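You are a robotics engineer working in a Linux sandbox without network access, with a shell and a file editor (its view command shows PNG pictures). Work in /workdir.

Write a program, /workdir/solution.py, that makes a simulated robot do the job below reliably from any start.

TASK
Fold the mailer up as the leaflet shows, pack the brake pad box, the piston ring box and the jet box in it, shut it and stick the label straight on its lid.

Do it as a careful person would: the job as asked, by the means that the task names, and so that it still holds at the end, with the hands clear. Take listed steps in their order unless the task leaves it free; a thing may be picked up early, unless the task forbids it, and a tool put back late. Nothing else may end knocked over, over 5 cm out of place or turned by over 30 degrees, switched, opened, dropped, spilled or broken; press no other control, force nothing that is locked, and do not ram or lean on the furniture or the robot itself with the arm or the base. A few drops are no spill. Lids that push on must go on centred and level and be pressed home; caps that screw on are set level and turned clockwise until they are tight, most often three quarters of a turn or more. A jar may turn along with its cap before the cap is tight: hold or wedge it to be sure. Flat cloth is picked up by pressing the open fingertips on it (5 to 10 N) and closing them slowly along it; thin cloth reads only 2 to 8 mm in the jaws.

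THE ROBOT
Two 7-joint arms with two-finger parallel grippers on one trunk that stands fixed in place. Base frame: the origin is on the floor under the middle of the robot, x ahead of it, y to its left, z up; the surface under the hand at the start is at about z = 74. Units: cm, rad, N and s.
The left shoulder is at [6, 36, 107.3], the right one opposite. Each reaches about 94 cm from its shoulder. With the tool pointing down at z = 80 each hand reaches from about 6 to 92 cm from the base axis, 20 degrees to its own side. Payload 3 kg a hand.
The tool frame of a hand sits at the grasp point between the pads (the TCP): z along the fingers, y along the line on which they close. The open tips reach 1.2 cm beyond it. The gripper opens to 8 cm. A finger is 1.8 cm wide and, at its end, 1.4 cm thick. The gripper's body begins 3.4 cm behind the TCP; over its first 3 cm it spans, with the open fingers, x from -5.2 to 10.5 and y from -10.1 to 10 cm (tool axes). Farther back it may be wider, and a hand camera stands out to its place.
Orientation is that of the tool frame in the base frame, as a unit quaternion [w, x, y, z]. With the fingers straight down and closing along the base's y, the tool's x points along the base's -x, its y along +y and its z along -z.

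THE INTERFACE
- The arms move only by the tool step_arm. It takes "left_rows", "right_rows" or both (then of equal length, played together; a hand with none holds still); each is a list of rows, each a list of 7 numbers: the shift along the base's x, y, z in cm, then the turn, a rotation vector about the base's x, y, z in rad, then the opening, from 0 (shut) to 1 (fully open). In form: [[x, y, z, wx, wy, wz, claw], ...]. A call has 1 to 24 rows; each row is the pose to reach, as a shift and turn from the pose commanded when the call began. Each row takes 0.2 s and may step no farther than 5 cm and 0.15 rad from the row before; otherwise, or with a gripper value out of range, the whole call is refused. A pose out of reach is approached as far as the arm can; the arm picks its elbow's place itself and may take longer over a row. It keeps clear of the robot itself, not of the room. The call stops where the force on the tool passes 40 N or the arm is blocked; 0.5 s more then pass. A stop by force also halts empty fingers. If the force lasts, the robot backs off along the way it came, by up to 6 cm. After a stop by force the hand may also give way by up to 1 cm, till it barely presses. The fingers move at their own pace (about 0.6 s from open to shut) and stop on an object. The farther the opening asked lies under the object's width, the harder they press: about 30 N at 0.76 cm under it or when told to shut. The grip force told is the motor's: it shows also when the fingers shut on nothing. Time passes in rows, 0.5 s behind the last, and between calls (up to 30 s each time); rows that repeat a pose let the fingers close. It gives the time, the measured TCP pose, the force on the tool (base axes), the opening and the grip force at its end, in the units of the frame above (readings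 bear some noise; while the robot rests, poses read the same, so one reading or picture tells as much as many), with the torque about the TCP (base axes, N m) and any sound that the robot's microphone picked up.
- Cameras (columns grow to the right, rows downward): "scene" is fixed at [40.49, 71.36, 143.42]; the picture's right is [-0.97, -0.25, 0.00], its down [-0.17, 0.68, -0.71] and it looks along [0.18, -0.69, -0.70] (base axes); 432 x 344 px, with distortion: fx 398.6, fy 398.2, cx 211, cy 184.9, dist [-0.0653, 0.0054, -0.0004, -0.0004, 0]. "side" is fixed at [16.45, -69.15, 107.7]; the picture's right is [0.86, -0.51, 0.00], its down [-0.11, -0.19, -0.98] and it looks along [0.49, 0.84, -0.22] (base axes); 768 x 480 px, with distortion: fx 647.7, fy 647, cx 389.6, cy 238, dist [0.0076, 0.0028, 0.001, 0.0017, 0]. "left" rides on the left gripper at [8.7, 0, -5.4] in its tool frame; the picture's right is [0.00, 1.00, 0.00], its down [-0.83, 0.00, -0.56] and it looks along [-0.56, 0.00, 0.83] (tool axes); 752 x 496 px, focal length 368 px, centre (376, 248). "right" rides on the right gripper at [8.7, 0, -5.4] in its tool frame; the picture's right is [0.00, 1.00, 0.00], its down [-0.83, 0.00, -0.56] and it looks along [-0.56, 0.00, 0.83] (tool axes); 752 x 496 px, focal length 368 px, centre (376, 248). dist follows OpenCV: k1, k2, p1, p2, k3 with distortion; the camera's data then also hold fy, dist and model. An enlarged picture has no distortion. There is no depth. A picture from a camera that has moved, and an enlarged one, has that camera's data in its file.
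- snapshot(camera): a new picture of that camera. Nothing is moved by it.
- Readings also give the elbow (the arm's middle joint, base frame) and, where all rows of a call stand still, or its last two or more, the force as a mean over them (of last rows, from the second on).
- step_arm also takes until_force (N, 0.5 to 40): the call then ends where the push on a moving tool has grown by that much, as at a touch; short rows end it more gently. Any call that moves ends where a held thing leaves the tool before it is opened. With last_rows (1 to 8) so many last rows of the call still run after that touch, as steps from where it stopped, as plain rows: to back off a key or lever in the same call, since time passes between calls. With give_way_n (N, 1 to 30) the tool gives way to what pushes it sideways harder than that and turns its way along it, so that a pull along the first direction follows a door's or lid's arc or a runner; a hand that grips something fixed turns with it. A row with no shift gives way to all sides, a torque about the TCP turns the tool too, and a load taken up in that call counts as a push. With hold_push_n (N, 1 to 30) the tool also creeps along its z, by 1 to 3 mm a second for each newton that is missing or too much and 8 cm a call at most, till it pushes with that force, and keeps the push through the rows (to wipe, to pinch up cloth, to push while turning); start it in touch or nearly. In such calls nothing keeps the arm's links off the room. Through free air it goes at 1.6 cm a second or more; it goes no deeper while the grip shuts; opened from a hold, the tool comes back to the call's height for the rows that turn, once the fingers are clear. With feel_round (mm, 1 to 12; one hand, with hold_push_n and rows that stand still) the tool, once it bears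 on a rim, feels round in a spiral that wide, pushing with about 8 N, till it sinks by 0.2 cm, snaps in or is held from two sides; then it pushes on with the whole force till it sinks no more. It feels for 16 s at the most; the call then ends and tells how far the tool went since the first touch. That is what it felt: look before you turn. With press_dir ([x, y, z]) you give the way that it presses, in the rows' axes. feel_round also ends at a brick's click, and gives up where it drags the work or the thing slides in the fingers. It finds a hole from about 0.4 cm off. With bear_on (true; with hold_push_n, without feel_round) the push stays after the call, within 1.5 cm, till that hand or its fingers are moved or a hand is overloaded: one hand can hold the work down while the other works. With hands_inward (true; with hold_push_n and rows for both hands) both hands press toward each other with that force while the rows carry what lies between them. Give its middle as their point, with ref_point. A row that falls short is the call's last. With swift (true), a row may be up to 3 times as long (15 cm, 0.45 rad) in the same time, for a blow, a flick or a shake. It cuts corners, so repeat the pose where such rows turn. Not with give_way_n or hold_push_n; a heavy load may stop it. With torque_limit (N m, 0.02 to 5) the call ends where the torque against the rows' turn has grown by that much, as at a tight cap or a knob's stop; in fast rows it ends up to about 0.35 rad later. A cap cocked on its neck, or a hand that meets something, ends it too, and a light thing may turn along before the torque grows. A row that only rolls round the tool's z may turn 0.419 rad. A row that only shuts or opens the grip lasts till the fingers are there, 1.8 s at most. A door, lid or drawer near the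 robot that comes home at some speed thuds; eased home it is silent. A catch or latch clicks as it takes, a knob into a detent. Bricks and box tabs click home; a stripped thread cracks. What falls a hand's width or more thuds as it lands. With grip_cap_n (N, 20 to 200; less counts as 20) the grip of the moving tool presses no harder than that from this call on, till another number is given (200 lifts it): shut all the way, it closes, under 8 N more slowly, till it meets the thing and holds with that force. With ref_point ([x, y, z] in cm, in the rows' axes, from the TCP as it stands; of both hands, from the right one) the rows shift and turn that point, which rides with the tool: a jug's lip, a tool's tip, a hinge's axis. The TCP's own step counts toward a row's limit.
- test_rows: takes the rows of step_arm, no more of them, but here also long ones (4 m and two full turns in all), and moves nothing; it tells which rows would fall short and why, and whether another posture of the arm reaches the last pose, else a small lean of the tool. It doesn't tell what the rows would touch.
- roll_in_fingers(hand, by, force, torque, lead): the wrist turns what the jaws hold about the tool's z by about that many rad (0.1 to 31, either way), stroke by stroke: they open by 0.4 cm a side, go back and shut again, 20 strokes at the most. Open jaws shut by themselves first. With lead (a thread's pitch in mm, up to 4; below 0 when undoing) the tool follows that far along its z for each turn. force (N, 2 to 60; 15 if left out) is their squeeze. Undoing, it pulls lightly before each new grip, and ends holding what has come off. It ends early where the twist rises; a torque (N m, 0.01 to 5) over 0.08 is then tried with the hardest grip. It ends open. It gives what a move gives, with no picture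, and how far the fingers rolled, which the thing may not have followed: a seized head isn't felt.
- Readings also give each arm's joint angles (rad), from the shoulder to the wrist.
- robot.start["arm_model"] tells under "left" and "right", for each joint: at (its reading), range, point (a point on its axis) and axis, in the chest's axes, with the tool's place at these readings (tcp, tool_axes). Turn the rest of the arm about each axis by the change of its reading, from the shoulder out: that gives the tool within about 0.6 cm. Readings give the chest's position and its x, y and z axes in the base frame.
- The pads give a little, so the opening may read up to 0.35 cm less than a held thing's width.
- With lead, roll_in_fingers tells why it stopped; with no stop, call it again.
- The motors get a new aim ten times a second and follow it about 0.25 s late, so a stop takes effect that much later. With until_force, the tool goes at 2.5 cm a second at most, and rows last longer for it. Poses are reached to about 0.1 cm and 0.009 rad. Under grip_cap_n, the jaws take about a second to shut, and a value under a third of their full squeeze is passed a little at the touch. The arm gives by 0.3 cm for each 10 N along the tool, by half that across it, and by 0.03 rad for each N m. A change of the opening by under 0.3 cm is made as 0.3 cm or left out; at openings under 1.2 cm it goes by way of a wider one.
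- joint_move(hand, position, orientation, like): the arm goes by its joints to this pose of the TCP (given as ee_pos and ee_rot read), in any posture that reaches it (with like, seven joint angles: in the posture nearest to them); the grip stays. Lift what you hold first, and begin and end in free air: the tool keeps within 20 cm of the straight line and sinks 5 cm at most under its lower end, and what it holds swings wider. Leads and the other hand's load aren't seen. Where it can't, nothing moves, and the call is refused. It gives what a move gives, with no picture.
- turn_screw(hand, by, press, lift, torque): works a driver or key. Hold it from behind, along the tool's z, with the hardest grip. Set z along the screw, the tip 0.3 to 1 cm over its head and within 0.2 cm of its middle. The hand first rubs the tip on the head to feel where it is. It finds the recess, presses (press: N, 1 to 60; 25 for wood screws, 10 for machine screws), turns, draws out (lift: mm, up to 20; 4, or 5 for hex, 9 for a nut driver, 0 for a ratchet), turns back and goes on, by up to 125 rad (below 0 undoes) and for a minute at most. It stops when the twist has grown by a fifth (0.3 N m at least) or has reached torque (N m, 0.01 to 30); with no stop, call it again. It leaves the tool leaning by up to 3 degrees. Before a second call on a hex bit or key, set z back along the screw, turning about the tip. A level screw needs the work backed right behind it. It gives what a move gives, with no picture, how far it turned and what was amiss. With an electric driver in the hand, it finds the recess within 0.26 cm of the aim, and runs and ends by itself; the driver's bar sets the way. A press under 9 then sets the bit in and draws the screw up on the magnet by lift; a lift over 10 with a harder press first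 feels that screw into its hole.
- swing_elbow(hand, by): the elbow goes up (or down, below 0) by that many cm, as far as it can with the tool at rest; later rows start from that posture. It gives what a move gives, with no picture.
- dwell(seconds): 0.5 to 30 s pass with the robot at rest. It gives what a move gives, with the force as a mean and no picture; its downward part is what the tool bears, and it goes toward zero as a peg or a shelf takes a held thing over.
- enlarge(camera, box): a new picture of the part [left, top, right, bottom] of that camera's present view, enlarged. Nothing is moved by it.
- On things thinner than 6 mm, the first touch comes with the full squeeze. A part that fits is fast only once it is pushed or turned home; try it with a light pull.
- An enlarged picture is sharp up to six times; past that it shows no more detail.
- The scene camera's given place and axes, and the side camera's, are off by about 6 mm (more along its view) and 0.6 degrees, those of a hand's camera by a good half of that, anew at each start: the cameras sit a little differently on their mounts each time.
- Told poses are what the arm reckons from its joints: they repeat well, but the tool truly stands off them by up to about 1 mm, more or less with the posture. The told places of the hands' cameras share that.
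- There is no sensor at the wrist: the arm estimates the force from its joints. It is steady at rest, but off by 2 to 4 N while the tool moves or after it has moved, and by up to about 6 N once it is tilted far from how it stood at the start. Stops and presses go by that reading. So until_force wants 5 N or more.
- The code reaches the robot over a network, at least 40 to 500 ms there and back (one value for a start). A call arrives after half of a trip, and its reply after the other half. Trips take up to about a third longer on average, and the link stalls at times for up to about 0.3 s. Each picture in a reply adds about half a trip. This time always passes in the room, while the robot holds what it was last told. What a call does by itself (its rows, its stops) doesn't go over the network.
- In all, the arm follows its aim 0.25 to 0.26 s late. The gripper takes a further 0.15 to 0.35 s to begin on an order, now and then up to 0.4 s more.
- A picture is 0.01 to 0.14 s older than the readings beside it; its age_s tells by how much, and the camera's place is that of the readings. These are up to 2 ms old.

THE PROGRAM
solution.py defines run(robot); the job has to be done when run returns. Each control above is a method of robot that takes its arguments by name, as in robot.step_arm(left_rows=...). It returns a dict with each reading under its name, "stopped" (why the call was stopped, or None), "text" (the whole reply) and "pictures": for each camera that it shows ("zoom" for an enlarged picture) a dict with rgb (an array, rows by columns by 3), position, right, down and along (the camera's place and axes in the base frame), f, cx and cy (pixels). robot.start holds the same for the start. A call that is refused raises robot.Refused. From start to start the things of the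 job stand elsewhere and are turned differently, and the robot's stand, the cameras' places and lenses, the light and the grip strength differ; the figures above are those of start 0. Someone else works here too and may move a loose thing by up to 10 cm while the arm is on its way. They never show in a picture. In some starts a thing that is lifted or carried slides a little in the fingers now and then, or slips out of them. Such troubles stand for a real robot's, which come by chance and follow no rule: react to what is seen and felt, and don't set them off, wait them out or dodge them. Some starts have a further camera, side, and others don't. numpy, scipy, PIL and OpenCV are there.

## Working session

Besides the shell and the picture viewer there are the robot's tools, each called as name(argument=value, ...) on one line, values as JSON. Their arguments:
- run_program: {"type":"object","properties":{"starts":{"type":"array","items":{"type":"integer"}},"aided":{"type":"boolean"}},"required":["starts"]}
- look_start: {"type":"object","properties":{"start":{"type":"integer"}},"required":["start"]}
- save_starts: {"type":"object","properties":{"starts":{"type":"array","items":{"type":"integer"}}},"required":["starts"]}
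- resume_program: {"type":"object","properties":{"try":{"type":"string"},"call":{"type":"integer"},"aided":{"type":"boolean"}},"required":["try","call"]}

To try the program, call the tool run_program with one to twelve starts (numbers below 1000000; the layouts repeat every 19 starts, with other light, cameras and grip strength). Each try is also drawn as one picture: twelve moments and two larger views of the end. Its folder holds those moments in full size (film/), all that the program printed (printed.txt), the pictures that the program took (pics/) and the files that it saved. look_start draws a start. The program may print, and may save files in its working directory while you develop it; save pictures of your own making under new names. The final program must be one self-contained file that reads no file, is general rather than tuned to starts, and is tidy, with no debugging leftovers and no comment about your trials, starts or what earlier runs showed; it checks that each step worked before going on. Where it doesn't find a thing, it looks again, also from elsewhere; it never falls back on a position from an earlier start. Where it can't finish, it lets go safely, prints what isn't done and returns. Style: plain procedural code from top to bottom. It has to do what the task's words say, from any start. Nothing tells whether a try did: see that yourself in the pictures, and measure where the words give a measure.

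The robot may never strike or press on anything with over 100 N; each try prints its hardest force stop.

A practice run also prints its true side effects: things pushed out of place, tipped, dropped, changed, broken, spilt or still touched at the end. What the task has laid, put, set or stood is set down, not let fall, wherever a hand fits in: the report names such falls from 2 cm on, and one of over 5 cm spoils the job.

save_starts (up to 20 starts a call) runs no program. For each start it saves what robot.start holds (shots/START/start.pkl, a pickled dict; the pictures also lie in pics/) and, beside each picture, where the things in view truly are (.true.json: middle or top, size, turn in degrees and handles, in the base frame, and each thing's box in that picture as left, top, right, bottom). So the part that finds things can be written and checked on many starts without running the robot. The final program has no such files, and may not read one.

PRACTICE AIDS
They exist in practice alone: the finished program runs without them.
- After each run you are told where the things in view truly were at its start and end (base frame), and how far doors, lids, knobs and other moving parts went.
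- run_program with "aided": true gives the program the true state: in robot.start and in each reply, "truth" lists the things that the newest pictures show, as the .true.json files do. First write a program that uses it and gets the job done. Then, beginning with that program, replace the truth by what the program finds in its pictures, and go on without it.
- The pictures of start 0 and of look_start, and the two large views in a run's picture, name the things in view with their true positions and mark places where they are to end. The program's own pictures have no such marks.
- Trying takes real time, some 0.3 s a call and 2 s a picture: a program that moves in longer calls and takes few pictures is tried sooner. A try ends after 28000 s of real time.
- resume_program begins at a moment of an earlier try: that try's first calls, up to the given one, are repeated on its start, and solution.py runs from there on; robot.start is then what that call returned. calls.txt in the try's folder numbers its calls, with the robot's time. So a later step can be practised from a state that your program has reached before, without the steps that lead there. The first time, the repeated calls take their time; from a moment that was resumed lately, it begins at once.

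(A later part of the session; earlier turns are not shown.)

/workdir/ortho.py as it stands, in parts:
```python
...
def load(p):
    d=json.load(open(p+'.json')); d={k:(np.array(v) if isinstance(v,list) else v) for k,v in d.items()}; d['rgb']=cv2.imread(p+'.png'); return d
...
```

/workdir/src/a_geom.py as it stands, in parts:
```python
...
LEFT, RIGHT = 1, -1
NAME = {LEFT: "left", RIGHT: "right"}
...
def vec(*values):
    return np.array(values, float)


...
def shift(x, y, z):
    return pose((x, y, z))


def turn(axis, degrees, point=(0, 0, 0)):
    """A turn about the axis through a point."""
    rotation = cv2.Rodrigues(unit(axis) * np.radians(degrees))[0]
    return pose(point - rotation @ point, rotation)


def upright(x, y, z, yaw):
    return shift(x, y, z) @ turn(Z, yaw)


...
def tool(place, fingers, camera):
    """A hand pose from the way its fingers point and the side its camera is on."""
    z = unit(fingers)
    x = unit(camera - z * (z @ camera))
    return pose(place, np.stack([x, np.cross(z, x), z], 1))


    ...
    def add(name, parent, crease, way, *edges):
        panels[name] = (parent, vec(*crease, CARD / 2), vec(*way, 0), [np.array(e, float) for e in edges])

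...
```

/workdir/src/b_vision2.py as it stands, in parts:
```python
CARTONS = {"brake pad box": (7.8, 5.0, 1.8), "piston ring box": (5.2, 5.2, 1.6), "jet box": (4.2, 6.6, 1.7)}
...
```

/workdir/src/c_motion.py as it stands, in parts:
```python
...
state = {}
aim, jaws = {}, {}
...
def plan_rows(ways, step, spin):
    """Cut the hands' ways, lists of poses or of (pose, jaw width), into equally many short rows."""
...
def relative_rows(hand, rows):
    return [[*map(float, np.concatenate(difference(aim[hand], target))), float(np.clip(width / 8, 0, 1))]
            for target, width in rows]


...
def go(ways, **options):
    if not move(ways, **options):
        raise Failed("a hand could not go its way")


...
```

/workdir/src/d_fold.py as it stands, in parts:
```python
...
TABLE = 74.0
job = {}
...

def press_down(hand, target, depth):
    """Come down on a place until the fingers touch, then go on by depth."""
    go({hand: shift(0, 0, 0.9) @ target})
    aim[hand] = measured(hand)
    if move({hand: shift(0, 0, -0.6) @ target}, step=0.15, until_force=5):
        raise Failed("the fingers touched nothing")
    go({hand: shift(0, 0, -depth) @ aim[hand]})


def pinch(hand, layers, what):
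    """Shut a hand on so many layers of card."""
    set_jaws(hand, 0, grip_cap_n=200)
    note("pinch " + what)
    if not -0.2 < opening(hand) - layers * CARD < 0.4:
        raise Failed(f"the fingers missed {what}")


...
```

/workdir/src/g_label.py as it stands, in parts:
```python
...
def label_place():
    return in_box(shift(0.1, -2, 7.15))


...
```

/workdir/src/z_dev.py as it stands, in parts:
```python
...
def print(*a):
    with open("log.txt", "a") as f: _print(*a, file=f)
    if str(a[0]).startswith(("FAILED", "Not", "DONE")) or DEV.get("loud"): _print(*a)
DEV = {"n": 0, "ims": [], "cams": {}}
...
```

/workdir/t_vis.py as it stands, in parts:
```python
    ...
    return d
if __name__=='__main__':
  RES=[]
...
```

```bash
cd /workdir; for s in 22 28 34 36 30 35 27; do echo "== $s"; cut -c1-230 runs/051_start$s/log.txt | grep -v "blank:" | sed 's/| L.*7\.9[0-9] / /'; done; echo == 20; tail -12 runs/051_start20/log.txt | cut -c1-260
```

```text
== 22
[11] survey:  M=[-0.1 -0.1  0.  -0.3  0. ]  | L[-2  1  2] 8.00 R[0 0 1] 8.00 share=1.0 contrast=0.24 edge=35.7
[17] label:  M=[-0.1 -0.1  0.  -0.3  0. ]  | L[-2  0  1] 8.00 R[ 0 -1  1] 8.00 xy=[ 60.6 -40.8] yaw=29.28 share=0.79
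  #36  right hand out of reach, approached as far as the arm can: row 6 (row 6: joint 4 at its end (1 is at the shoulder); short by 2.6 cm and 0.07 rad)
FAILED in take_front_wall a hand could not go its way [691, 543]
[37] failed:  M=[-0.2 -0.   0.   0.1  0. ]   R[1 2 1] 8.00
== 28
[11] survey:  M=[ 0.   0.   0.  -0.2  0. ]  | L[0 0 1] 8.00 R[ 0  0 -1] 8.00 share=1.0 contrast=0.1 edge=25.6
[17] label:  M=[ 0.   0.   0.  -0.2  0. ]  | L[ 0 -1  2] 8.00 R[1 1 0] 8.00 xy=[ 52.9 -18.5] yaw=-20.9 share=1.0
  #33  left hand out of reach, approached as far as the arm can: row 3 (row 3: the arm would meet the robot's body; short by 2.7 cm and 0.07 rad)
FAILED in take_front_wall a hand could not go its way [691, 543]
[34] failed:  M=[-0.1 -0.   0.  -0.6  0. ]  | L[ 1 -3  2] 8.00 R[ 3  0 11] 7.92
== 34
[11] survey:  M=[ 0.   0.1  0.  -0.2  0. ]  | L[0 1 0] 8.00 R[ 1 -1  0] 8.00 share=0.96 contrast=0.16 edge=30.6
[17] label:  M=[ 0.   0.1  0.  -0.2  0. ]  | L[-1  1  1] 8.00 R[1 0 0] 8.00 xy=[ 60.  -25.9] yaw=13.58 share=0.91
  #39  left hand out of reach, approached as far as the arm can: row 5 (row 5: joint 4 at its end (1 is at the shoulder); short by 2.3 cm and 0.052 rad)
FAILED in take_front_wall a hand could not go its way [691, 543]
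[40] failed:  M=[ 0.1 -0.   0.   0.6  0. ]  | L[-1  2  0] 8.00 R[ 3 -1 11] 7.98
== 36
[11] survey:  M=[-0.1  0.  -0.   0.5  0. ]   share=0.98 contrast=0.34 edge=25.8
[17] label:  M=[-0.1  0.  -0.   0.5  0. ]   xy=[ 58.8 -26.3] yaw=-18.5 share=0.79
  #36  right hand out of reach, approached as far as the arm can: row 5 (row 5: joint 4 at its end (1 is at the shoulder); short by 2.9 cm and 0.07 rad)
FAILED in take_front_wall a hand could not go its way [691, 543]
[37] failed:  M=[-0.2  0.1 -0.  -0.4  0. ]   R[-1 -1  1] 7.99
== 30
[11] survey:  M=[-0.1 -0.  -0.   0.2  0. ]  | L[ 1  2 -1] 8.00 R[-1  1 -1] 8.00 share=0.99 contrast=0.29 edge=25.8
[17] label:  M=[-0.1 -0.  -0.   0.2  0. ]  | L[0 2 1] 8.00 R[-1  1  0] 8.00 xy=[ 53.5 -20.7] yaw=14.46 share=0.69
[22] label:  M=[-0.1 -0.  -0.   0.2  0. ]  | L[1 3 0] 8.00 R[-1  0  0] 8.00 xy=[ 53.5 -20.7] yaw=14.79 share=0.7
[27] label:  M=[-0.1 -0.  -0.   0.2  0. ]  | L[ 1  2 -1] 8.00 R[-2  0  1] 8.00 xy=[ 53.4 -20.7] yaw=14.85 share=0.71
[32] label:  M=[-0.1 -0.  -0.   0.2  0. ]  | L[2 2 0] 8.00 R[0 2 0] 8.00 xy=[ 53.5 -20.7] yaw=14.57 share=0.57
FAILED in locate_label the label was not found [590]
[33] failed:  M=[-0.1 -0.  -0.   0.2  0. ]  | L[2 2 0] 8.00 R[0 2 0] 8.00
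== 35
[11] survey:  M=[-0.   0.1 -0.  -0.2  0. ]  | L[-1  2  0] 8.00 R[1 1 1] 8.00 share=0.98 contrast=0.28 edge=25.6
[17] label:  M=[-0.   0.1 -0.  -0.2  0. ]  | L[-2  1  0] 8.00 R[0 2 2] 8.00 xy=[ 56.4 -38. ] yaw=19.81 share=0.6
[22] label:  M=[-0.   0.1 -0.  -0.2  0. ]  | L[-1  1  0] 8.00 R[0 0 1] 8.00 xy=[ 56.4 -37.8] yaw=19.8 share=0.59
[27] label:  M=[-0.   0.1 -0.  -0.2  0. ]  | L[0 0 0] 8.00 R[0 0 1] 8.00 xy=[ 56.4 -37.9] yaw=19.7 share=0.72
[32] label:  M=[-0.   0.1 -0.  -0.2  0. ]  | L[-1  0  0] 8.00 R[0 1 0] 8.00 xy=[ 56.4 -37.9] yaw=19.84 share=0.71
FAILED in locate_label the label was not found [590]
[33] failed:  M=[-0.   0.1 -0.  -0.2  0. ]  | L[-1  0  0] 8.00 R[0 1 0] 8.00
== 27
[11] survey:  M=[ 0.1 -0.  -0.  -0.3  0. ]  | L[-1 -1  1] 8.00 R[0 0 0] 8.00 share=1.0 contrast=0.11 edge=35.7
[17] label:  M=[ 0.1 -0.  -0.  -0.3  0. ]  | L[-1 -1  3] 8.00 R[2 0 1] 8.00 xy=[ 68.5 -32.6] yaw=-30.44 share=0.95
[33] pinch the front wall: F=50 M=[ 1.2 -0.1 -0.   3.6  0. ]   R[4 1 8] 0.50
  #44  right hand out of reach, approached as far as the arm can: row 5 (row 5: joint 3, 6 at its end (1 is at the shoulder); short by 0.8 cm and 0.0 rad)
FAILED in crease_back_wall a hand could not go its way [720, 543]
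[45] failed: B=15 F=69 lid=13 M=[ 1.7 -0.9  4.6  0.  28. ]  | L[ 3  0 10] 0.00 R[-8 -3  2] 0.29
== 20
[142] fit: B=88 F=85 Lbe=172 Lfe=96 Lw=-5 lid=-8 M=[-0.   0.   0.1  0.4  0. ]  | L[2 0 4] 0.51 R[ 3 -1 -1] 8.00 share=1.0
[157] opened: B=88 Lbe=172 Lfe=96 Rbe=96 Rfe=100 Ri=10 Rt=23 M=[-0.   0.   0.  -0.6  0. ]  | L[1 1 4] 0.51 R[ 1 -1  2] 4.56
[159] 140: B=88 Lbe=172 Lfe=96 Lw=-6 Rbe=94 Rfe=94 Ri=42 Rt=95 M=[-0.   0.   0.1 -0.6  0. ]  | L[1 0 3] 0.51 R[ 2 -2  4] 3.00
[161] -10: B=88 Lbe=172 Lfe=96 Lw=-6 Rbe=91 Rfe=91 Ri=57 Rt=98 M=[-0.  -0.1  0.1  0.4  0. ]  | L[ 0 -2  3] 0.51 R[2 1 0] 3.31
  #162 stopped in row 7 (right hand): the held thing left the tool; the comma 
  #163 stopped in row 9 (right hand): the held thing left the tool; the comma 
[165] closed: B=88 Lbe=172 Lfe=96 Lw=-6 Ri=113 Rt=67 M=[-0.  -0.1  0.1  0.4  0. ]  | L[0 0 0] 0.51 R[ 2 -2 -2] 0.90
[167] pressed: B=88 Lbe=172 Lfe=96 Lw=-6 Ri=113 Rt=67 M=[ 0.1 -0.1  0.1  0.4  0. ]  | L[ 1  1 -1] 0.51 R[-4 -6 25] 0.90 clicks=0
[171] off: B=88 Lbe=172 Lfe=96 Lw=-6 Rbe=89 Rfe=89 Ri=63 Rt=52 M=[ 0.1 -0.1  0.1  0.4  0. ]  | L[ 1 -1  1] 0.51 R[ 1 -1  0] 3.51 clicks=0
  #172 stopped in row 15 (right hand): the force on the tool passed its limit stops so far: 1, the hardest at 101 N 
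FAILED in hold_front_wall(RIGHT) a hand could not go its way [955, 543]
[173] failed: B=88 F=86 Lbe=172 Lfe=96 Lw=-6 Ri=70 Ro=50 Rt=48 M=[ 0.1 -0.1  0.1  0.4  0. ]  | L[ 0 -1  1] 0.51 R[ 3 -1  1] 4.02
```

```bash
cd /workdir && python3 - <<'E'
import pickle,numpy as np
np.set_printoptions(precision=2,suppress=True,linewidth=170)
for s in (0,9):
    S=pickle.load(open(f'shots/{s}/start.pkl','rb'))
    print([k for k in S.keys()])
    for h in ('left','right') if s==0 else ():
        m=S['arm_model'][h]
        print(h, {k:v for k,v in m.items() if k!='joints'})
        for j in m.get('joints',[]): print('  ',j)
for s in range(19):
    S=pickle.load(open(f'shots/{s}/start.pkl','rb')); print(s,S['chest position'] if 'chest position' in S else S.get('chest_pos'), np.round(S['left_joint angles'],2), np.round(S['left_ee_pos']), np.round(S['right_ee_pos']))
E
```

```text
['stopped', 'text', 'clock', 'left_ee_pos', 'left_ee_rot', 'left_contact_force', 'left_wrist_torque', 'left_opening', 'left_finger_force', 'left_joint angles', 'left_elbow', 'right_ee_pos', 'right_ee_rot', 'right_contact_force', 'right_wrist_torque', 'right_opening', 'right_finger_force', 'right_joint angles', 'right_elbow', 'chest position', 'chest axes', 'pictures', 'arm_model']
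left {'at': [0.01501, -0.28519, 0.00576, 2.36544, 0.00192, 1.06168, 0.02112], 'range': [[-2.86234, 2.86234], [-1.72788, 1.72788], [-2.86234, 2.86234], [0.10472, 3.03687], [-2.86234, 2.86234], [-0.57596, 3.12414], [-3.64774, 2.07694]], 'point': [[6.0, 36.0, 0.0], [6.0, 36.0, 0.0], [-2.89, 36.13, 30.32], [5.02, 35.97, 32.64], [42.56, 35.21, 21.12], [42.56, 35.21, 21.12], [51.36, 35.03, 10.42]], 'axis': [[0.0, 0.0, -1.0], [0.0151, 0.9999, 0.0], [0.2814, -0.0042, -0.9596], [0.0207, 0.9998, 0.0016], [-0.8729, 0.0173, 0.4876], [0.0197, 0.9998, 0.0], [0.0003, 0.0, 1.0]], 'slides': [False, False, False, False, False, False, False], 'tcp': [51.36, 35.03, 0.42], 'tool_axes': [[-1.0, -0.0013, 0.0003], [-0.0013, 1.0, 0.0], [-0.0003, 0.0, -1.0]]}
right {'at': [0.27716, 0.19408, 0.07295, 1.81078, -0.01501, 1.13987, 0.35238], 'range': [[-2.86234, 2.86234], [-1.72788, 1.72788], [-2.86234, 2.86234], [0.10472, 3.03687], [-2.86234, 2.86234], [-0.57596, 3.12414], [-3.64774, 2.07694]], 'point': [[6.0, -36.0, 0.0], [6.0, -36.0, 0.0], [11.86, -34.33, 31.01], [19.46, -31.55, 29.42], [55.43, -18.34, 20.78], [55.43, -18.34, 20.78], [63.65, -15.29, 10.06]], 'axis': [[0.0, 0.0, 1.0], [-0.2736, 0.9619, 0.0], [0.1855, 0.0527, 0.9812], [-0.3417, 0.9397, 0.0141], [0.8509, 0.3156, -0.42], [-0.3476, 0.9376, 0.0004], [-0.0026, -0.0006, -1.0]], 'slides': [False, False, False, False, False, False, False], 'tcp': [63.63, -15.29, 0.06], 'tool_axes': [[-1.0, -0.0027, 0.0026], [-0.0027, 1.0, -0.0006], [-0.0026, -0.0006, -1.0]]}
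['stopped', 'text', 'clock', 'left_ee_pos', 'left_ee_rot', 'left_contact_force', 'left_wrist_torque', 'left_opening', 'left_finger_force', 'left_joint angles', 'left_elbow', 'right_ee_pos', 'right_ee_rot', 'right_contact_force', 'right_wrist_torque', 'right_opening', 'right_finger_force', 'right_joint angles', 'right_elbow', 'chest position', 'chest axes', 'pictures', 'arm_model']
0 [0.01, 0.0, 107.31] [ 0.02 -0.28  0.    2.37  0.    1.06  0.02] [ 51.  35. 108.] [ 64. -15. 107.]
1 [0.02, -0.01, 107.31] [ 0.2   0.05  0.08  1.99 -0.    1.1   0.28] [ 60.  21. 108.] [ 56. -32.  98.]
2 [-0.01, 0.0, 107.32] [ 0.02 -0.17  0.03  2.33  0.01  0.98  0.04] [ 54.  34. 105.] [ 54. -12. 106.]
3 [0.01, 0.01, 107.3] [ 0.19 -0.22  0.12  2.35  0.03  1.01  0.28] [ 51.  22. 106.] [ 51. -24. 108.]
4 [0.02, -0.01, 107.31] [-0.06 -0.04 -0.01  2.3   0.    0.88 -0.07] [ 57.  40. 100.] [ 60. -19. 103.]
5 [0.0, 0.0, 107.3] [ 0.36 -0.08  0.09  2.39  0.01  0.83  0.45] [49. 15. 99.] [ 63. -27.  98.]
6 [-0.01, -0.0, 107.28] [ 0.03 -0.23  0.    2.54  0.    0.84  0.03] [ 50.  35. 100.] [ 56. -16. 105.]
7 [0.01, -0.0, 107.29] [ 0.07 -0.5   0.08  2.53  0.04  1.1   0.13] [ 45.  30. 108.] [ 59. -19. 101.]
8 [0.0, -0.0, 107.29] [ 0.1  -0.2   0.09  2.3   0.02  1.04  0.18] [ 53.  26. 107.] [ 50. -18. 108.]
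9 [0.01, -0.0, 107.3] [-0.36 -0.31  0.03  2.48  0.01  0.97 -0.34] [ 47.  50. 104.] [ 63. -11. 108.]
10 [0.02, 0.01, 107.3] [ 0.14  0.15  0.08  2.01 -0.01  0.98  0.23] [ 63.  23. 102.] [ 58. -19. 106.]
11 [0.01, 0.0, 107.32] [-0.2  -0.41  0.05  2.62  0.02  0.94 -0.17] [ 45.  42. 103.] [ 48.  -5. 101.]
12 [-0.01, 0.0, 107.3] [ 0.09  0.13  0.09  2.05 -0.01  0.96  0.19] [ 62.  26. 102.] [ 51. -15. 106.]
13 [0.0, 0.0, 107.31] [ 0.18  0.14  0.09  2.13 -0.02  0.87  0.28] [60. 22. 98.] [ 56. -19.  98.]
14 [0.02, -0.0, 107.3] [ 0.16 -0.02  0.08  2.34  0.    0.82  0.23] [55. 25. 98.] [ 65. -24. 104.]
15 [-0.01, 0.01, 107.28] [-0.06 -0.08 -0.02  2.34 -0.    0.89 -0.07] [ 55.  40. 101.] [ 52. -16. 101.]
16 [-0.02, -0.0, 107.31] [ 0.11 -0.1   0.09  2.22  0.01  1.02  0.2 ] [ 56.  26. 106.] [ 47. -28. 100.]
17 [-0.01, 0.02, 107.3] [ 0.19 -0.13  0.08  2.44  0.01  0.84  0.26] [51. 23. 99.] [ 64. -23. 106.]
18 [-0.0, -0.02, 107.31] [ 0.04 -0.02 -0.01  2.23  0.    0.93  0.04] [ 58.  34. 102.] [ 55. -24. 103.]
```

```bash
cd /workdir && python3 - <<'E'
import cv2,numpy as np,glob
ims=[]
for s in (22,28,34,36,27,20):
    f=sorted(glob.glob(f'runs/051_start{s}/film/*.png'))[-1]; im=cv2.imread(f); im=cv2.resize(im[:,70:570],(420,336),interpolation=cv2.INTER_AREA); cv2.putText(im,str(s),(4,20),0,.7,(0,255,255),2); ims.append(im)
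cv2.imwrite('v/m.jpg',np.vstack([np.hstack(ims[:3]),np.hstack(ims[3:])]))
E
```

```text
(no output)
```

View /workdir/v/m.jpg

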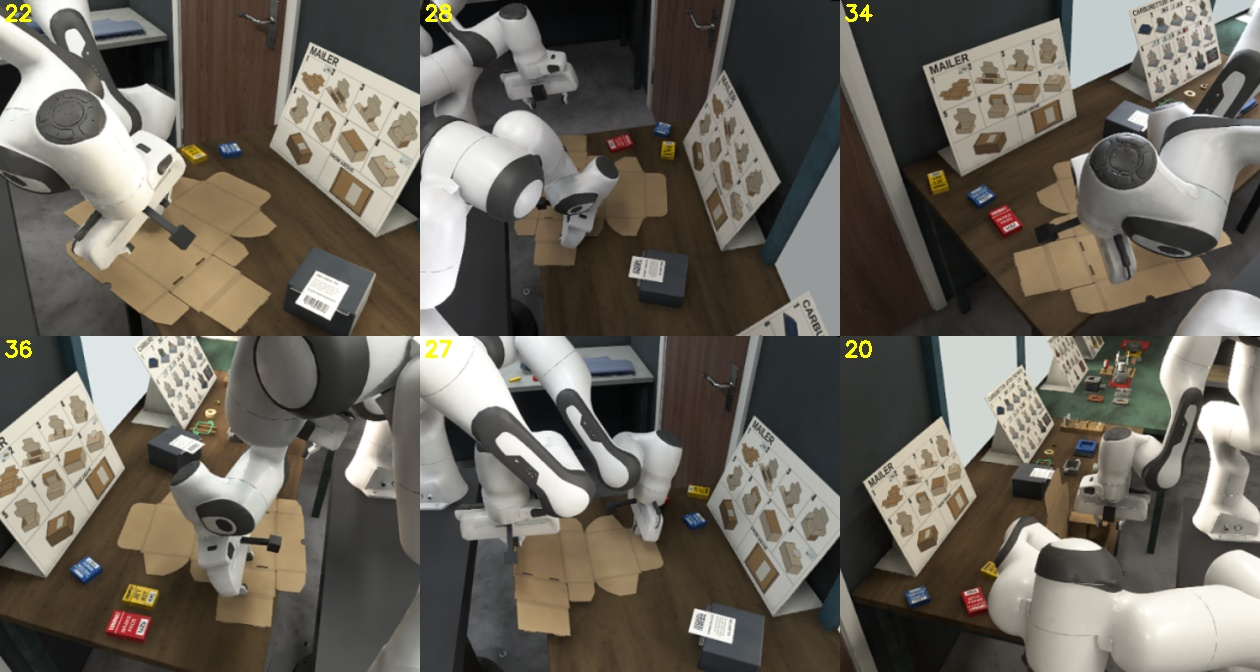

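```bash
cd /workdir && cat > src/x_exp.py <<'E'


def save_view(v, name):
    pickle.dump(dict(view=v, mount=dict(mount), box=job["box"], truth=DEV.get("truth")), open(name + ".pkl", "wb"))
    cv2.imwrite(name + ".jpg", v["rgb"][:, :, ::-1].astype(np.uint8))


def probe(hand, poses):
    r = state["robot"].test_rows(**{NAME[hand] + "_rows": relative_rows(hand, [(p, 8) for p in poses])})
    return r


def probe_all():
    job["box"] = shift(45, 0, 74)
    go({LEFT: tool((50, 45, 105), -Z, Y), RIGHT: tool((44, -15, 100), -Z, -Y)})
    out = {}
    r = probe(RIGHT, [tool((10, 0, 90), -Z, -Y)]); print(r["text"]); print([k for k in r])
    for z in (72, 80, 95, 110, 125):
        for y in (10, 0, -10, -20):
            out["down", z, y] = probe(RIGHT, [tool((40, y, z), -Z, -Y), tool((0, y, z), -Z, -Y)])["text"]
    for edge in (25.6, 30.7, 35.6):
        for y in range(-30, 26, 5):
            for tilt, yaw, side in ((30, 0, 10), (20, 0, 10), (30, -20, 10), (30, 20, 10), (30, 45, 0)):
                grip = turn(Z, side, vec(0, 0, 0)) @ tool(vec(0.7, 0, 3.85), X, -Y)
                p = upright(edge - 2.8, y, 74, yaw) @ turn(Y, 90 - tilt) @ grip
                before = upright(edge - 2.8, y, 74, yaw) @ shift(-1.8, 0, 0) @ turn(Y, 90 - tilt) @ grip
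                out[edge, y, tilt, yaw] = probe(RIGHT, [tool((edge, y, 86), -Z, -Y), shift(0, 0, 3) @ before, before, p])["text"]
    pickle.dump(out, open("probe.pkl", "wb"))
E
python3 build.py "probe_all" "{'notes':False}"; grep blank runs/051_start27/log.txt; sed -n 18,34p runs/051_start27/calls.txt | tr '\n' ';'
```

```text
[21] blank:  M=[ 0.1  0.  -0.  -0.4  0. ]  | L[0 0 2] 8.00 R[0 0 0] 8.00 share=1.0
[26] blank:  M=[ 0.1  0.  -0.  -0.4  0. ]  | L[-6  2 16] 7.98 R[0 0 0] 8.00 share=1.0
18 25.6 s step_arm;19 27.2 s step_arm;20 27.4 s snapshot;21 27.7 s enlarge;22 28.8 s step_arm;23 31.3 s step_arm;24 32.1 s step_arm;25 32.3 s snapshot;26 32.6 s enlarge;27 35.1 s step_arm;28 37.0 s step_arm;29 39.7 s step_arm;30 42.4 s step_arm;31 43.9 s step_arm;32 45.4 s step_arm;33 45.6 s enlarge;34 48.1 s step_arm;
```

run_program(starts=[0], aided=true)

```text
start 0: the program ran to its end; ended at 18 s after 203 calls; force stops 0; side effects: none; picture: runs/052_start0/film.png
truly, at the start (base frame, cm): mailer middle [49.4, 1.0, 74.1], turned -87.0 degrees; brake pad box middle [58.8, 34.4, 74.9], turned -2.0 degrees; mailer inside top [49.8, 1.0, 74.3], turned -87.0 degrees; piston ring box middle [67.0, 32.9, 74.8], turned -112.0 degrees; jet box middle [69.6, 21.7, 74.8], turned -85.0 degrees; label middle [71.1, -24.0, 81.5], turned -107.0 degrees; label feeder middle [75.0, -25.2, 77.7], turned -107.0 degrees; mailer right back ear middle [59.6, -10.7, 74.1], turned to 0.0 degrees (shut 90.0, open 0.0); mailer right lid wing middle [69.3, -9.3, 74.1], turned to 0.0 degrees (shut 90.0, open 0.0); mailer right wall top middle [50.3, -16.3, 74.1], turned to 0.0 degrees (shut 90.0, open 0.0); mailer right outer wall middle [50.1, -12.4, 74.1],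 turned to 0.0 degrees (shut 90.0, open 0.0); mailer right inner wall middle [50.6, -20.1, 74.1], turned to 0.0 degrees (shut 90.0, open 0.0); mailer left inner wall middle [48.2, 22.0, 74.1], turned to 0.0 degrees (shut 90.0, open 0.0); mailer back wall middle [59.1, 1.5, 74.1], turned to -0.0 degrees (shut 90.0, open 0.0); mailer left wall top middle [48.4, 18.2, 74.1], turned to 0.0 degrees (shut 90.0, open 0.0); mailer lid middle [68.6, 2.0, 74.1], turned to -0.0 degrees (shut 90.0, open 0.0)
truly, at the end (base frame, cm): mailer middle [49.4, 1.0, 74.1], turned -87.0 degrees; brake pad box middle [58.8, 34.4, 74.9], turned -2.0 degrees; mailer inside top [49.8, 1.0, 74.3], turned -87.0 degrees; piston ring box middle [67.0, 32.9, 74.8], turned -112.0 degrees; jet box middle [69.6, 21.7, 74.8], turned -85.0 degrees; label middle [71.1, -24.0, 81.5], turned -107.0 degrees; mailer right front ear middle [40.5, -11.8, 74.1], turned to -0.0 degrees (shut 90.0, open 0.0); mailer right wall top middle [50.3, -16.3, 74.1], turned to 0.0 degrees (shut 90.0, open 0.0); mailer right outer wall middle [50.1, -12.4, 74.1], turned to 0.0 degrees (shut 90.0, open 0.0); mailer right inner wall middle [50.6, -20.1, 74.1], turned to 0.0 degrees (shut 90.0, open 0.0); mailer front wall middle [39.7, 0.4, 74.1], turned to 0.0 degrees (shut 90.0, open 0.0); mailer right back ear middle [59.6, -10.7, 74.1], turned to 0.0 degrees (shut 90.0, open 0.0); mailer back wall middle [59.1, 1.5, 74.1], turned to -0.0 degrees (shut 90.0, open 0.0); washed carburettor body middle [45.6, -40.5, 78.1], turned -90.0 degrees; mailer right lid wing middle [69.3, -9.3, 74.1], turned to 0.0 degrees (shut 90.0, open 0.0); washed float bowl middle [58.0, -40.5, 75.8], turned -90.0 degrees
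truly, parts that move: mailer right back ear turns from 90 (shut) to 0 (open) degrees: 0 at the start, 0 to 0 on the way, 0 at the end; mailer right lid wing turns from 90 (shut) to 0 (open) degrees: 0 at the start, 0 to 0 on the way, 0 at the end; mailer right wall top turns from 90 (shut) to 0 (open) degrees: 0 at the start, 0 to 0 on the way, 0 at the end; mailer right outer wall turns from 90 (shut) to 0 (open) degrees: 0 at the start, 0 to 0 on the way, 0 at the end; mailer right inner wall turns from 90 (shut) to 0 (open) degrees: 0 at the start, 0 to 0 on the way, 0 at the end; mailer left inner wall turns from 90 (shut) to 0 (open) degrees: 0 at the start, 0 to 0 on the way, 0 at the end; mailer back wall turns from 90 (shut) to 0 (open) degrees: -0 at the start, -0 to -0 on the way, -0 at the end; mailer left wall top turns from 90 (shut) to 0 (open) degrees: 0 at the start, 0 to 0 on the way, 0 at the end
DONE 203
```

```bash
cd /workdir && head -c 900 runs/052_start0/log.txt; python3 - <<'E'
import pickle,re
o=pickle.load(open('runs/052_start0/probe.pkl','rb'))
def code(t):
    m=re.search(r'row (\d+): (.*?); short by ([\d.]+)',t)
    if not m: return '.' if 'short' not in t or 'none' in t else '?'
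    w=m.group(2); return m.group(1)+('B' if 'body' in w else 'A' if 'other arm' in w else 'J'+''.join(re.findall(r'\d',w.split('at its')[0])))+':'+m.group(3)
print()
for z in (72,80,95,110,125): print(z,[code(o['down',z,y]) for y in (10,0,-10,-20)])
for e in (25.6,30.7,35.6):
    print('edge',e,' '.join('%9d'%y for y in range(-30,26,5)))
    for t,yaw in ((30,0),(20,0),(30,-20),(30,20),(30,45)):
        print('%3d %4d '%(t,yaw),' '.join('%9s'%code(o[e,y,t,yaw]) for y in range(-30,26,5)))
print(o[25.6,-10,30,0])
E
```

```text
every row is in reach
['stopped', 'text', 'every row is in reach', 'truth', 'pictures']
DONE 203

72 ['2B:22.8', '2B:22.8', '2B:22.8', '2B:22.8']
80 ['.', '.', '.', '2J4:23.6']
95 ['.', '.', '.', '2J24:23.8']
110 ['.', '.', '.', '.']
125 ['.', '.', '.', '.']
edge 25.6       -30       -25       -20       -15       -10        -5         0         5        10        15        20        25
 30    0    1J4:6.6  1J24:4.0   1J4:0.9    3B:0.9    3B:0.9    3B:1.0    3B:1.0    3B:1.0    3B:1.0    3B:1.0    3B:1.0    3B:1.0
 20    0    1J4:6.6  1J24:4.0   1J4:0.9         .         .         .         .         .         .         .         .         .
 30  -20    1J4:6.6  1J24:4.0   1J4:0.9    3B:0.9    3B:1.0    3B:1.0    3B:1.0    3B:1.0    3B:1.0    3B:1.0    3B:1.0    2B:1.0
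 30   20    1J4:6.6  1J24:4.0   1J4:0.9    3B:0.9    3B:0.9    3B:1.0    3B:1.0    3B:1.0    3B:1.0    3B:1.0    3B:1.0    3B:1.0
 30   45    1J4:6.6  1J24:4.0   1J4:0.9    3B:0.5    3B:0.5    3B:0.7    3B:0.7    3B:0.8    3B:0.8    3B:0.8    3B:0.7    3B:0.7
edge 30.7       -30       -25       -20       -15       -10        -5         0         5        10        15        20        25
 30    0    1J4:0.9   2J4:6.7         .         .         .         .         .         .         .         .         .         .
 20    0    1J4:0.9   2J4:6.4         .         .         .         .         .         .         .         .         .         .
 30  -20    1J4:0.9   2J4:6.8         .         .         .         .         .         .         .         .         .         .
 30   20    1J4:0.9   2J4:6.8         .         .         .         .         .         .         .         .         .         .
 30   45    1J4:0.9   2J4:6.8         .         .         .         .         .         .         .         .         .         .
edge 35.6       -30       -25       -20       -15       -10        -5         0         5        10        15        20        25
 30    0          .         .         .         .         .         .         .         .         .         .         .         .
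 20    0          .         .         .         .         .         .         .         .         .         .         .         .
 30  -20          .         .         .         .         .         .         .         .         .         .         .         .
 30   20          .         .         .         .         .         .         .         .         .         .         .         .
 30   45          .         .         .         .         .         .         .         .         .         .         .         .
right hand would fall short: row 3, 4 (row 3: the arm would meet the robot's body; short by 0.9 cm and 0.0 rad; no clear posture reaches the last pose from here; it does with the tool turned by [-0.175, 0.175, -0.07] rad about the base axes)
```

```bash
cd /workdir && cat > kin.py <<'E'
# offline kinematics (dev only)
import pickle, numpy as np, cv2
from scipy.spatial.transform import Rotation
_S=pickle.load(open('shots/0/start.pkl','rb'))
ARM={}
for h,n in ((1,'left'),(-1,'right')):
    m=_S['arm_model'][n]; T=np.eye(4); T[:3,:3]=np.array(m['tool_axes']).T; T[:3,3]=np.array(m['tcp'])+(0,0,107.3)
    u,_,vt=np.linalg.svd(T[:3,:3]); T[:3,:3]=u@vt
    ax=np.array(m['axis']); ax/=np.linalg.norm(ax,axis=1,keepdims=True)
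    ARM[h]=dict(at=np.array(m['at']),rng=np.array(m['range']),p=np.array(m['point'])+(0,0,107.3),ax=ax,T=T)
def fk(h,q):
    A=ARM[h]; R=np.eye(3); t=np.zeros(3); P=[]; W=[]
    for i in range(7):
        P.append(R@A['p'][i]+t); W.append(R@A['ax'][i])
        r=cv2.Rodrigues(A['ax'][i]*(q[i]-A['at'][i]))[0]; t=t+R@(A['p'][i]-r@A['p'][i]); R=R@r
    T=np.eye(4); T[:3,:3]=R@A['T'][:3,:3]; T[:3,3]=R@A['T'][:3,3]+t
    return T,np.array(P),np.array(W)
def ik(h,q,G,its=6,pull=0.25):
    A=ARM[h]; lo,hi=A['rng'].T; q=q.copy()
    for k in range(its+25):
        T,P,W=fk(h,q); e=np.r_[(G[:3,3]-T[:3,3])/20,cv2.Rodrigues(G[:3,:3]@T[:3,:3].T)[0][:,0]]
        if k>=its and np.abs(e).max()<2e-3: break
        J=np.vstack([np.cross(W,T[:3,3]-P).T/20,W.T])
        g=-0.3*np.array([0,0,q[2],0,0.3*q[4],0,0])+(np.clip(0.35-(q-lo),0,1)**2-np.clip(0.35-(hi-q),0,1)**2)*12
        free=np.ones(7)
        for _ in range(3):
            Jf=J*free; Ji=Jf.T@np.linalg.inv(Jf@Jf.T+2e-4*np.eye(6)); d=Ji@e
            if k<its: d=d+np.clip(pull*(np.diag(free)-Ji@Jf)@g,-.05,.05)
            d*=min(1,0.25/(np.abs(d).max()+1e-9))
            bad=((q+d<lo)&(q<lo+1e-6))|((q+d>hi)&(q>hi-1e-6))
            if not (bad&(free>0)).any(): break
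            free[bad]=0
        q=np.clip(q+d,lo,hi)
    return q,np.abs(e).max()*20
def seg(a,b,n): return a+(b-a)*np.linspace(0,1,n)[:,None]
def spheres(h,q):
    T,P,W=fk(h,q); tcp,(x,y,z)=T[:3,3],T[:3,:3].T; p7=tcp-21.1*z
    parts=[(seg(P[1],P[2],5),7),(seg(P[2],P[3],2),7),(seg(P[3],P[4],8),7),(seg(P[4],p7,2),6.5),(seg(p7-4*z,tcp-11*z,4),5.5)]
    return np.vstack([np.c_[p,np.full(len(p),r)] for p,r in parts])
def hand_pts(T):
    pts=[(x,y,z) for x in(-3,3) for y in (-10.1,-5,0,5,10.1) for z in(-3.4,-10)]+[(x,y,z) for x in (7,10.5) for y in(-2.2,2.2) for z in(-3.6,-7.4)]+[(-5.2,0,-4.5),(0,0,1.2)]
    return np.array(pts)@T[:3,:3].T+T[:3,3]
def arm_gap(qs):
    S={h:spheres(h,qs[h]) for h in qs}; H={h:np.c_[hand_pts(fk(h,qs[h])[0]),np.zeros(30)] for h in qs}
    def gap(a,b): return (np.linalg.norm(a[:,None,:3]-b[None,:,:3],axis=2)-a[:,None,3]-b[None,:,3]).min()
    return min(gap(S[1],S[-1]),gap(S[1],H[-1]),gap(H[1],S[-1]))
def platform_gap(h,q):
    T=fk(h,q)[0]; p=hand_pts(T); s=spheres(h,q)[7:]
    d=lambda p: np.hypot((p[:,0]-15).clip(0),(p[:,2]-74).clip(0))+np.maximum(p[:,0]-15,p[:,2]-74).clip(None,0)
    return min(d(p).min(),(d(s)-s[:,3]).min())
def table_gap(h,q,edge):
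    s=spheres(h,q)[7:]; s=s[s[:,0]>edge-5]
    return (s[:,2]-74-s[:,3]).min() if len(s) else 99
E
cat > dry.py <<'E'
# dry run of the whole program on kinematics only: python3 dry.py layouts [from..to] [margin]
import sys,glob,pickle
from kin import *
exec(''.join(open(f).read() for f in sorted(glob.glob('src/[a-w]_*.py'))))
np.set_printoptions(precision=1,suppress=True,linewidth=170)
LAY=pickle.load(open('lay.pkl','rb')); Q={}; REC={}; W={}
ALL=eval(open('build.py').read().split('ALL=')[1].split('\n')[0])
def note(*a,**k): pass
def wait(s): pass
def measured(h): return aim[h]
def opening(h): return jaws[h]
def force(h): return vec(0,0,0)
def pinch(h,n,what): jaws[h]=0
def look(h): return None
def holds(n): return True
def rec(k,v,line):
    r=REC.setdefault(W['stage'],{})
    if k not in r or v<r[k][0]: r[k]=(v,line)
def move(ways,step=4.0,spin=0.13,slack=1.2,carrying=False,**o):
    rows=plan_rows(ways,max(step,3),0.13); f=sys._getframe(1)
    while f.f_code.co_name in ('go','leave','set_jaws','press_down'): f=f.f_back
    line=f.f_code.co_name[:12]+':%d'%f.f_lineno
    for i in range(len(next(iter(rows.values())))):
        for h in rows:
            G,w=rows[h][i]
            if np.abs(G-aim[h]).max()>1e-6:
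                Q[h],e=ik(h,Q[h],G,its=2); lo,hi=ARM[h]['rng'].T; m=np.minimum(Q[h]-lo,hi-Q[h]); n='LR'[h<0]
                rec(n+'err',-e,line); rec(n+'j%d'%(m.argmin()+1),m.min(),line); rec(n+'plat',platform_gap(h,Q[h]),line); rec(n+'table',table_gap(h,Q[h],job['edge'][0,3]),line)
            aim[h],jaws[h]=G,w
        rec('arms',arm_gap(Q),line)
    state['sounds']+='click'
    return not (o.get('until_force',99)<6)
def fit_flat(v,frame,*a): return frame,1.0
def refind_blank(h): return 0
def find_mailer(v,frame,r): return frame,1.0
def find_label(v,level,win,*a,**k): return (W['label'] if level>81.3 and not W.get('taken') else label_place()),1.0
def leaflet_points(v): return W['leaf']
def find_block(v,name,size,level,wanted=None):
    if level>74.2: return (job['box'],0) if name in W['packed'] else None
    return W['B'][name],0.0
_place=place_carton
def place_carton(name,*a): _place(name,*a); W['packed'].add(name)
_take=take_label
def take_label(*a): r=_take(*a); W['taken']=True; return r
def setup(s):
    d=LAY[s]; e=min((25.6,30.7,35.6,40.6),key=lambda k:abs(k-d['edge'])); T=d['T']; job.clear(); REC.clear(); W.clear(); state['sounds']=''
    job.update(box=d['M'].copy(),edge=shift(e,d['M'][1,3],74))
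    W.update(label=upright(*T['label']['centre'],T['label']['yaw']+90),packed=set(),B={n:upright(*T[n]['centre'][:2],74,T[n]['yaw']+(90 if 'brake' in n else 0)) for n in CARTONS},
        leaf=np.array([(e+50.3+.25*z,y,74+z) for y in np.arange(-15,25.,2)+d['M'][1,3] for z in range(1,30,2)]))
    S=pickle.load(open(f'shots/{s}/start.pkl','rb'))
    for h in (1,-1):
        Q[h]=np.array(S[NAME[h]+'_joint angles']); aim[h]=fk(h,Q[h])[0]; jaws[h]=8
    W['stage']='survey'; go({hand: tool((44, 24 * hand, TABLE + 30), -Z, hand * Y) for hand in (LEFT, RIGHT)})
LIM=dict(err=-0.15,plat=1.6,table=1.0,arms=3.0)
def report(s):
    out=[]
    for st,r in REC.items():
        bad=['%s=%.2f@%s'%(k,v,l) for k,(v,l) in r.items() if v<LIM.get(k[1:] if k!='arms' else k,0.02)]
        if bad: out.append('   '+st+': '+' '.join(bad))
    print(s,'edge %.0f y %.0f'%(job['edge'][0,3],job['box'][1,3]),'first',job.get('first'),'aside',job.get('aside')); print('\n'.join(out)) if out else 0
if __name__=='__main__':
    last=sys.argv[2] if len(sys.argv)>2 else None
    for s in eval(sys.argv[1]):
        setup(s)
        for st in ALL[1:]:
            W['stage']=st
            try: eval(st if '(' in st else st+'()')
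            except Failed as e: print('   FAILED',st,e); break
            if st==last: break
        report(s); sys.stdout.flush()
E
time python3 dry.py "[0,3,9,17,15,8]"
```

```text
0 edge 36 y 0 first 1 aside 0.0
   take_front_wall: Lerr=-5.95@take_front_w:697 Lj6=0.00@take_front_w:692 Lj3=0.00@take_front_w:697
   crease_back_wall: Lerr=-5.41@crease_back_:720 Lj3=0.00@crease_back_:714 Lj6=0.00@crease_back_:720 Lj4=0.00@crease_back_:732
   fold_ears: arms=-4.34@fold_front_e:784 Rj7=0.00@fold_front_e:780 Lj7=0.00@fold_front_e:780
   raise_side_wall(RIGHT): arms=0.43@raise_side_w:880
   roll_side_wall(RIGHT): arms=-0.74@roll_side_wa:922
   let_go_of_wall(RIGHT): arms=-1.34@let_go_of_wa:948
   hold_front_wall(RIGHT): arms=-1.38@hold_front_w:955
   release_back_wall(LEFT): arms=1.21@release_back:840
   raise_side_wall(LEFT): arms=-1.34@raise_side_w:880
   roll_side_wall(LEFT): arms=-4.54@lock_side_wa:936
   let_go_of_wall(LEFT): arms=-1.89@let_go_of_wa:947
   let_go_of_front_wall(RIGHT): arms=-0.66@let_go_of_fr:962
   pack: arms=-0.32@look_into_ma:1043
   lay_label: arms=0.93@lay_label:1279
3 edge 36 y -15 first -1 aside 8.5
   take_front_wall: Rj4=0.00@take_front_w:691 Rj7=0.00@take_front_w:691
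   crease_back_wall: Rj4=0.00@crease_back_:720
   fold_ears: Rj7=0.00@fold_front_e:780 Lj7=0.00@fold_front_e:780
   raise_side_wall(LEFT): arms=2.31@raise_side_w:899
   roll_side_wall(LEFT): arms=0.52@lock_side_wa:936
   let_go_of_wall(LEFT): arms=1.38@let_go_of_wa:948
   take_label: Rj7=0.00@take_label:1251
   lay_label: Rerr=-6.55@lay_label:1284 arms=1.43@lay_label:1279 Rj4=0.01@lay_label:1284 Rj6=0.00@lay_label:1284
   press_label: arms=2.99@press_label:1292
   check_label: arms=1.30@check_label:1300
9 edge 26 y 15 first 1 aside 0.0
   take_front_wall: Lerr=-5.82@take_front_w:691 Lj4=0.00@take_front_w:691 Lplat=0.13@take_front_w:692 Lj2=0.00@take_front_w:691
   crease_back_wall: Lerr=-7.80@crease_back_:732 Lj4=0.00@crease_back_:716 Lplat=0.91@crease_back_:729 Lj6=0.00@crease_back_:720 Lj1=0.00@crease_back_:729 Lj5=0.00@crease_back_:729
   fold_ears: Lerr=-4.46@fold_front_e:787 Lj4=0.00@fold_front_e:780 arms=-12.03@fold_front_e:780 Rplat=1.07@set_front_wa:752 Rj7=0.00@fold_front_e:780 Lj2=0.00@fold_front_e:780
   raise_side_wall(LEFT): Lj4=0.01@raise_side_w:901 arms=2.31@raise_side_w:899
   roll_side_wall(LEFT): arms=-0.15@lock_side_wa:936
   let_go_of_wall(LEFT): arms=1.40@let_go_of_wa:948 Lj4=0.00@let_go_of_wa:948
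   let_go_of_front_wall(RIGHT): arms=1.40@let_go_of_fr:962 Lj4=0.00@let_go_of_fr:965
   pack: Lj4=0.01@pack:1136
   release_wing(LEFT): Lj4=0.00@release_wing:1185
   lower_lid(LEFT): Lj4=0.00@lower_lid:1212
   push_lid_down(LEFT): Lj4=0.00@push_lid_dow:1225
   go({LEFT:park(LEFT)}): Lj4=0.02@<module>:1
   lay_label: arms=-0.08@lay_label:1279
   check_label: Lj4=0.01@check_label:1306
17 edge 26 y -3 first -1 aside 0.0
   take_front_wall: Rerr=-0.47@take_front_w:691 Rj4=0.00@take_front_w:691 Rplat=-0.22@take_front_w:692
   crease_back_wall: Rerr=-5.04@crease_back_:732 Rj4=0.00@crease_back_:729 Rplat=0.33@crease_back_:729 Rj6=0.00@crease_back_:729
   fold_ears: Rerr=-4.12@fold_front_e:782 Rj6=0.00@set_front_wa:751 Rplat=1.06@set_front_wa:751 Rj5=0.00@set_front_wa:751 Rj3=0.00@fold_front_e:780 Lj7=0.00@fold_front_e:780
   raise_side_wall(RIGHT): Rerr=-5.04@raise_side_w:880 Rj6=0.00@raise_side_w:880 Rj5=0.00@raise_side_w:887
   roll_side_wall(RIGHT): Rj6=0.00@lock_side_wa:936 arms=2.74@lock_side_wa:936
   let_go_of_wall(RIGHT): Rerr=-0.27@let_go_of_wa:948 Rj6=0.02@let_go_of_wa:948 Rj5=0.00@let_go_of_wa:948
   hold_front_wall(RIGHT): Rerr=-0.24@hold_front_w:955 Rj5=0.00@hold_front_w:955 Rj6=0.00@hold_front_w:955
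   raise_side_wall(LEFT): Lj4=0.00@raise_side_w:887 arms=-3.57@raise_side_w:901
   roll_side_wall(LEFT): arms=-6.40@lock_side_wa:936
   let_go_of_wall(LEFT): arms=-3.51@let_go_of_wa:947
   let_go_of_front_wall(RIGHT): arms=-4.09@let_go_of_fr:965 Rerr=-4.38@let_go_of_fr:965 Rj6=0.00@let_go_of_fr:965 Rj5=0.00@let_go_of_fr:965
   hold_side_wall(RIGHT): Rerr=-3.88@hold_side_wa:1150 Rj6=0.00@hold_side_wa:1150 Rj5=0.00@hold_side_wa:1150
   fold_wing(LEFT): Lj4=0.00@fold_wing:1173
   let_go_of_wall(RIGHT) : Rerr=-0.64@let_go_of_wa:948 Rj6=0.00@let_go_of_wa:948 Rj5=0.00@let_go_of_wa:948
   fold_wing(RIGHT): Rerr=-5.29@fold_wing:1173 Rj5=0.00@fold_wing:1173 Rj3=0.00@fold_wing:1173 Rj6=0.00@fold_wing:1176 Rj2=0.00@fold_wing:1176
   release_wing(LEFT): Lj4=0.01@release_wing:1185
   release_wing(RIGHT): Rerr=-4.38@release_wing:1185 Rj2=0.00@release_wing:1183 Rj5=0.00@release_wing:1185 Rj6=0.00@release_wing:1185
   locate_label( ): Rerr=-11.00@locate_label:583 Rj6=0.00@locate_label:583 Rj5=0.00@locate_label:583
   take_label: Rerr=-5.64@take_label:1251 Rj5=0.00@take_label:1251 Rj6=0.00@take_label:1251
   lay_label: Rerr=-4.51@lay_label:1272 arms=1.39@lay_label:1279 Rj4=0.00@lay_label:1284 Rj1=0.00@lay_label:1272 Rj2=0.00@lay_label:1284
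15 edge 31 y 9 first 1 aside 0.0
   take_front_wall: Lerr=-1.84@take_front_w:691 Lj4=0.00@take_front_w:691
   crease_back_wall: Lerr=-6.60@crease_back_:732 Lj4=0.00@crease_back_:726 Lj5=0.00@crease_back_:729 Lj1=0.00@crease_back_:731
   fold_ears: Lerr=-6.18@pin_side_wal:739 Lj1=0.00@pin_side_wal:739 arms=-0.66@set_front_wa:755 Lj6=0.00@pin_side_wal:739 Rplat=1.07@set_front_wa:751 Rj7=0.00@fold_front_e:780 Lj5=0.00@fold_back_ea:828
   raise_side_wall(RIGHT): Lerr=-0.73@raise_side_w:888 Lj2=0.00@raise_side_w:888 Lj6=0.01@raise_side_w:896
   release_back_wall(LEFT): Lerr=-3.47@release_back:841 Lj6=0.00@release_back:840 Lj5=0.00@release_back:840
   raise_side_wall(LEFT): Lerr=-6.42@raise_side_w:880 Lj5=0.00@raise_side_w:880 arms=2.31@raise_side_w:899 Lj6=0.00@raise_side_w:887
   roll_side_wall(LEFT): Lerr=-3.90@lock_side_wa:936 Lj6=0.00@roll_side_wa:918 arms=-3.86@lock_side_wa:936 Lj1=0.00@lock_side_wa:936
   let_go_of_wall(LEFT): arms=-3.09@let_go_of_wa:947 Lerr=-0.78@let_go_of_wa:948 Lj1=0.00@let_go_of_wa:948
   let_go_of_front_wall(RIGHT): arms=1.66@let_go_of_fr:962 Lerr=-8.16@let_go_of_fr:965 Lj1=0.00@let_go_of_fr:965 Lj5=0.00@let_go_of_fr:965
   pack: Lerr=-13.72@pick_carton:1096 Lj5=0.00@find_cartons:1066 Lj1=0.00@pick_carton:1082 Lj6=0.00@place_carton:1118 Lj3=0.00@pack:1136
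   fold_wing(LEFT): Lerr=-8.05@fold_wing:1173 Lj3=0.00@fold_wing:1173 Lj5=0.00@fold_wing:1173 Lj6=0.00@fold_wing:1173
   release_wing(LEFT): Lerr=-5.56@release_wing:1185 Lj5=0.00@release_wing:1183 Lj6=0.00@release_wing:1185
   fold_flap(LEFT): Lerr=-14.77@fold_flap:1205 Lj6=0.00@fold_flap:1205
   lower_lid(LEFT): Lerr=-9.66@lower_lid:1212 Lj6=0.00@lower_lid:1212
   push_lid_down(LEFT): Lerr=-2.70@push_lid_dow:1233 Lj6=0.00@push_lid_dow:1225 Lj5=0.00@push_lid_dow:1233
   look_into_mailer(LEFT): Lerr=-6.77@look_into_ma:1043 Lj5=0.00@look_into_ma:1043
   go({LEFT:park(LEFT)}): Lerr=-9.45@<module>:1 Lj5=0.00@<module>:1 Lj3=0.00@<module>:1
   take_label: Rerr=-9.22@take_label:1252 Rj4=0.00@take_label:1251 Rj6=0.00@take_label:1251
   lay_label: Rerr=-5.10@lay_label:1272 Rj1=0.00@lay_label:1272 arms=-0.02@lay_label:1279 Lerr=-13.08@lay_label:1276 Lj3=0.00@lay_label:1276 Lj6=0.00@lay_label:1276 Lj7=0.00@lay_label:1276
8 edge 36 y -0 first -1 aside 0.0
   take_front_wall: Rerr=-5.13@take_front_w:697 Rj6=0.00@take_front_w:692 Rj3=0.00@take_front_w:697
   crease_back_wall: Rerr=-5.41@crease_back_:720 Rj3=0.00@crease_back_:714 Rj6=0.00@crease_back_:720 Rj4=0.00@crease_back_:732
   fold_ears: arms=-4.39@fold_front_e:784 Rj7=0.00@fold_front_e:780 Lj7=0.00@fold_front_e:780
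   raise_side_wall(RIGHT): arms=0.21@raise_side_w:880
   roll_side_wall(RIGHT): arms=-0.84@roll_side_wa:922
   let_go_of_wall(RIGHT): arms=-1.18@let_go_of_wa:948
   hold_front_wall(RIGHT): arms=-1.25@hold_front_w:955
   release_back_wall(LEFT): arms=1.28@release_back:840
   raise_side_wall(LEFT): arms=-1.21@raise_side_w:880
   roll_side_wall(LEFT): arms=-4.48@lock_side_wa:936
   let_go_of_wall(LEFT): arms=-1.83@let_go_of_wa:947
   let_go_of_front_wall(RIGHT): arms=-0.67@let_go_of_fr:962
   pack: Lerr=-8.85@pick_carton:1092 arms=-0.08@find_cartons:1066 Lj2=0.00@pick_carton:1082 Lj1=0.00@pick_carton:1082 Lj5=0.00@pick_carton:1096
   lay_label: arms=0.98@lay_label:1279
real	0m50.091s
user	0m48.505s
sys	0m0.636s
```

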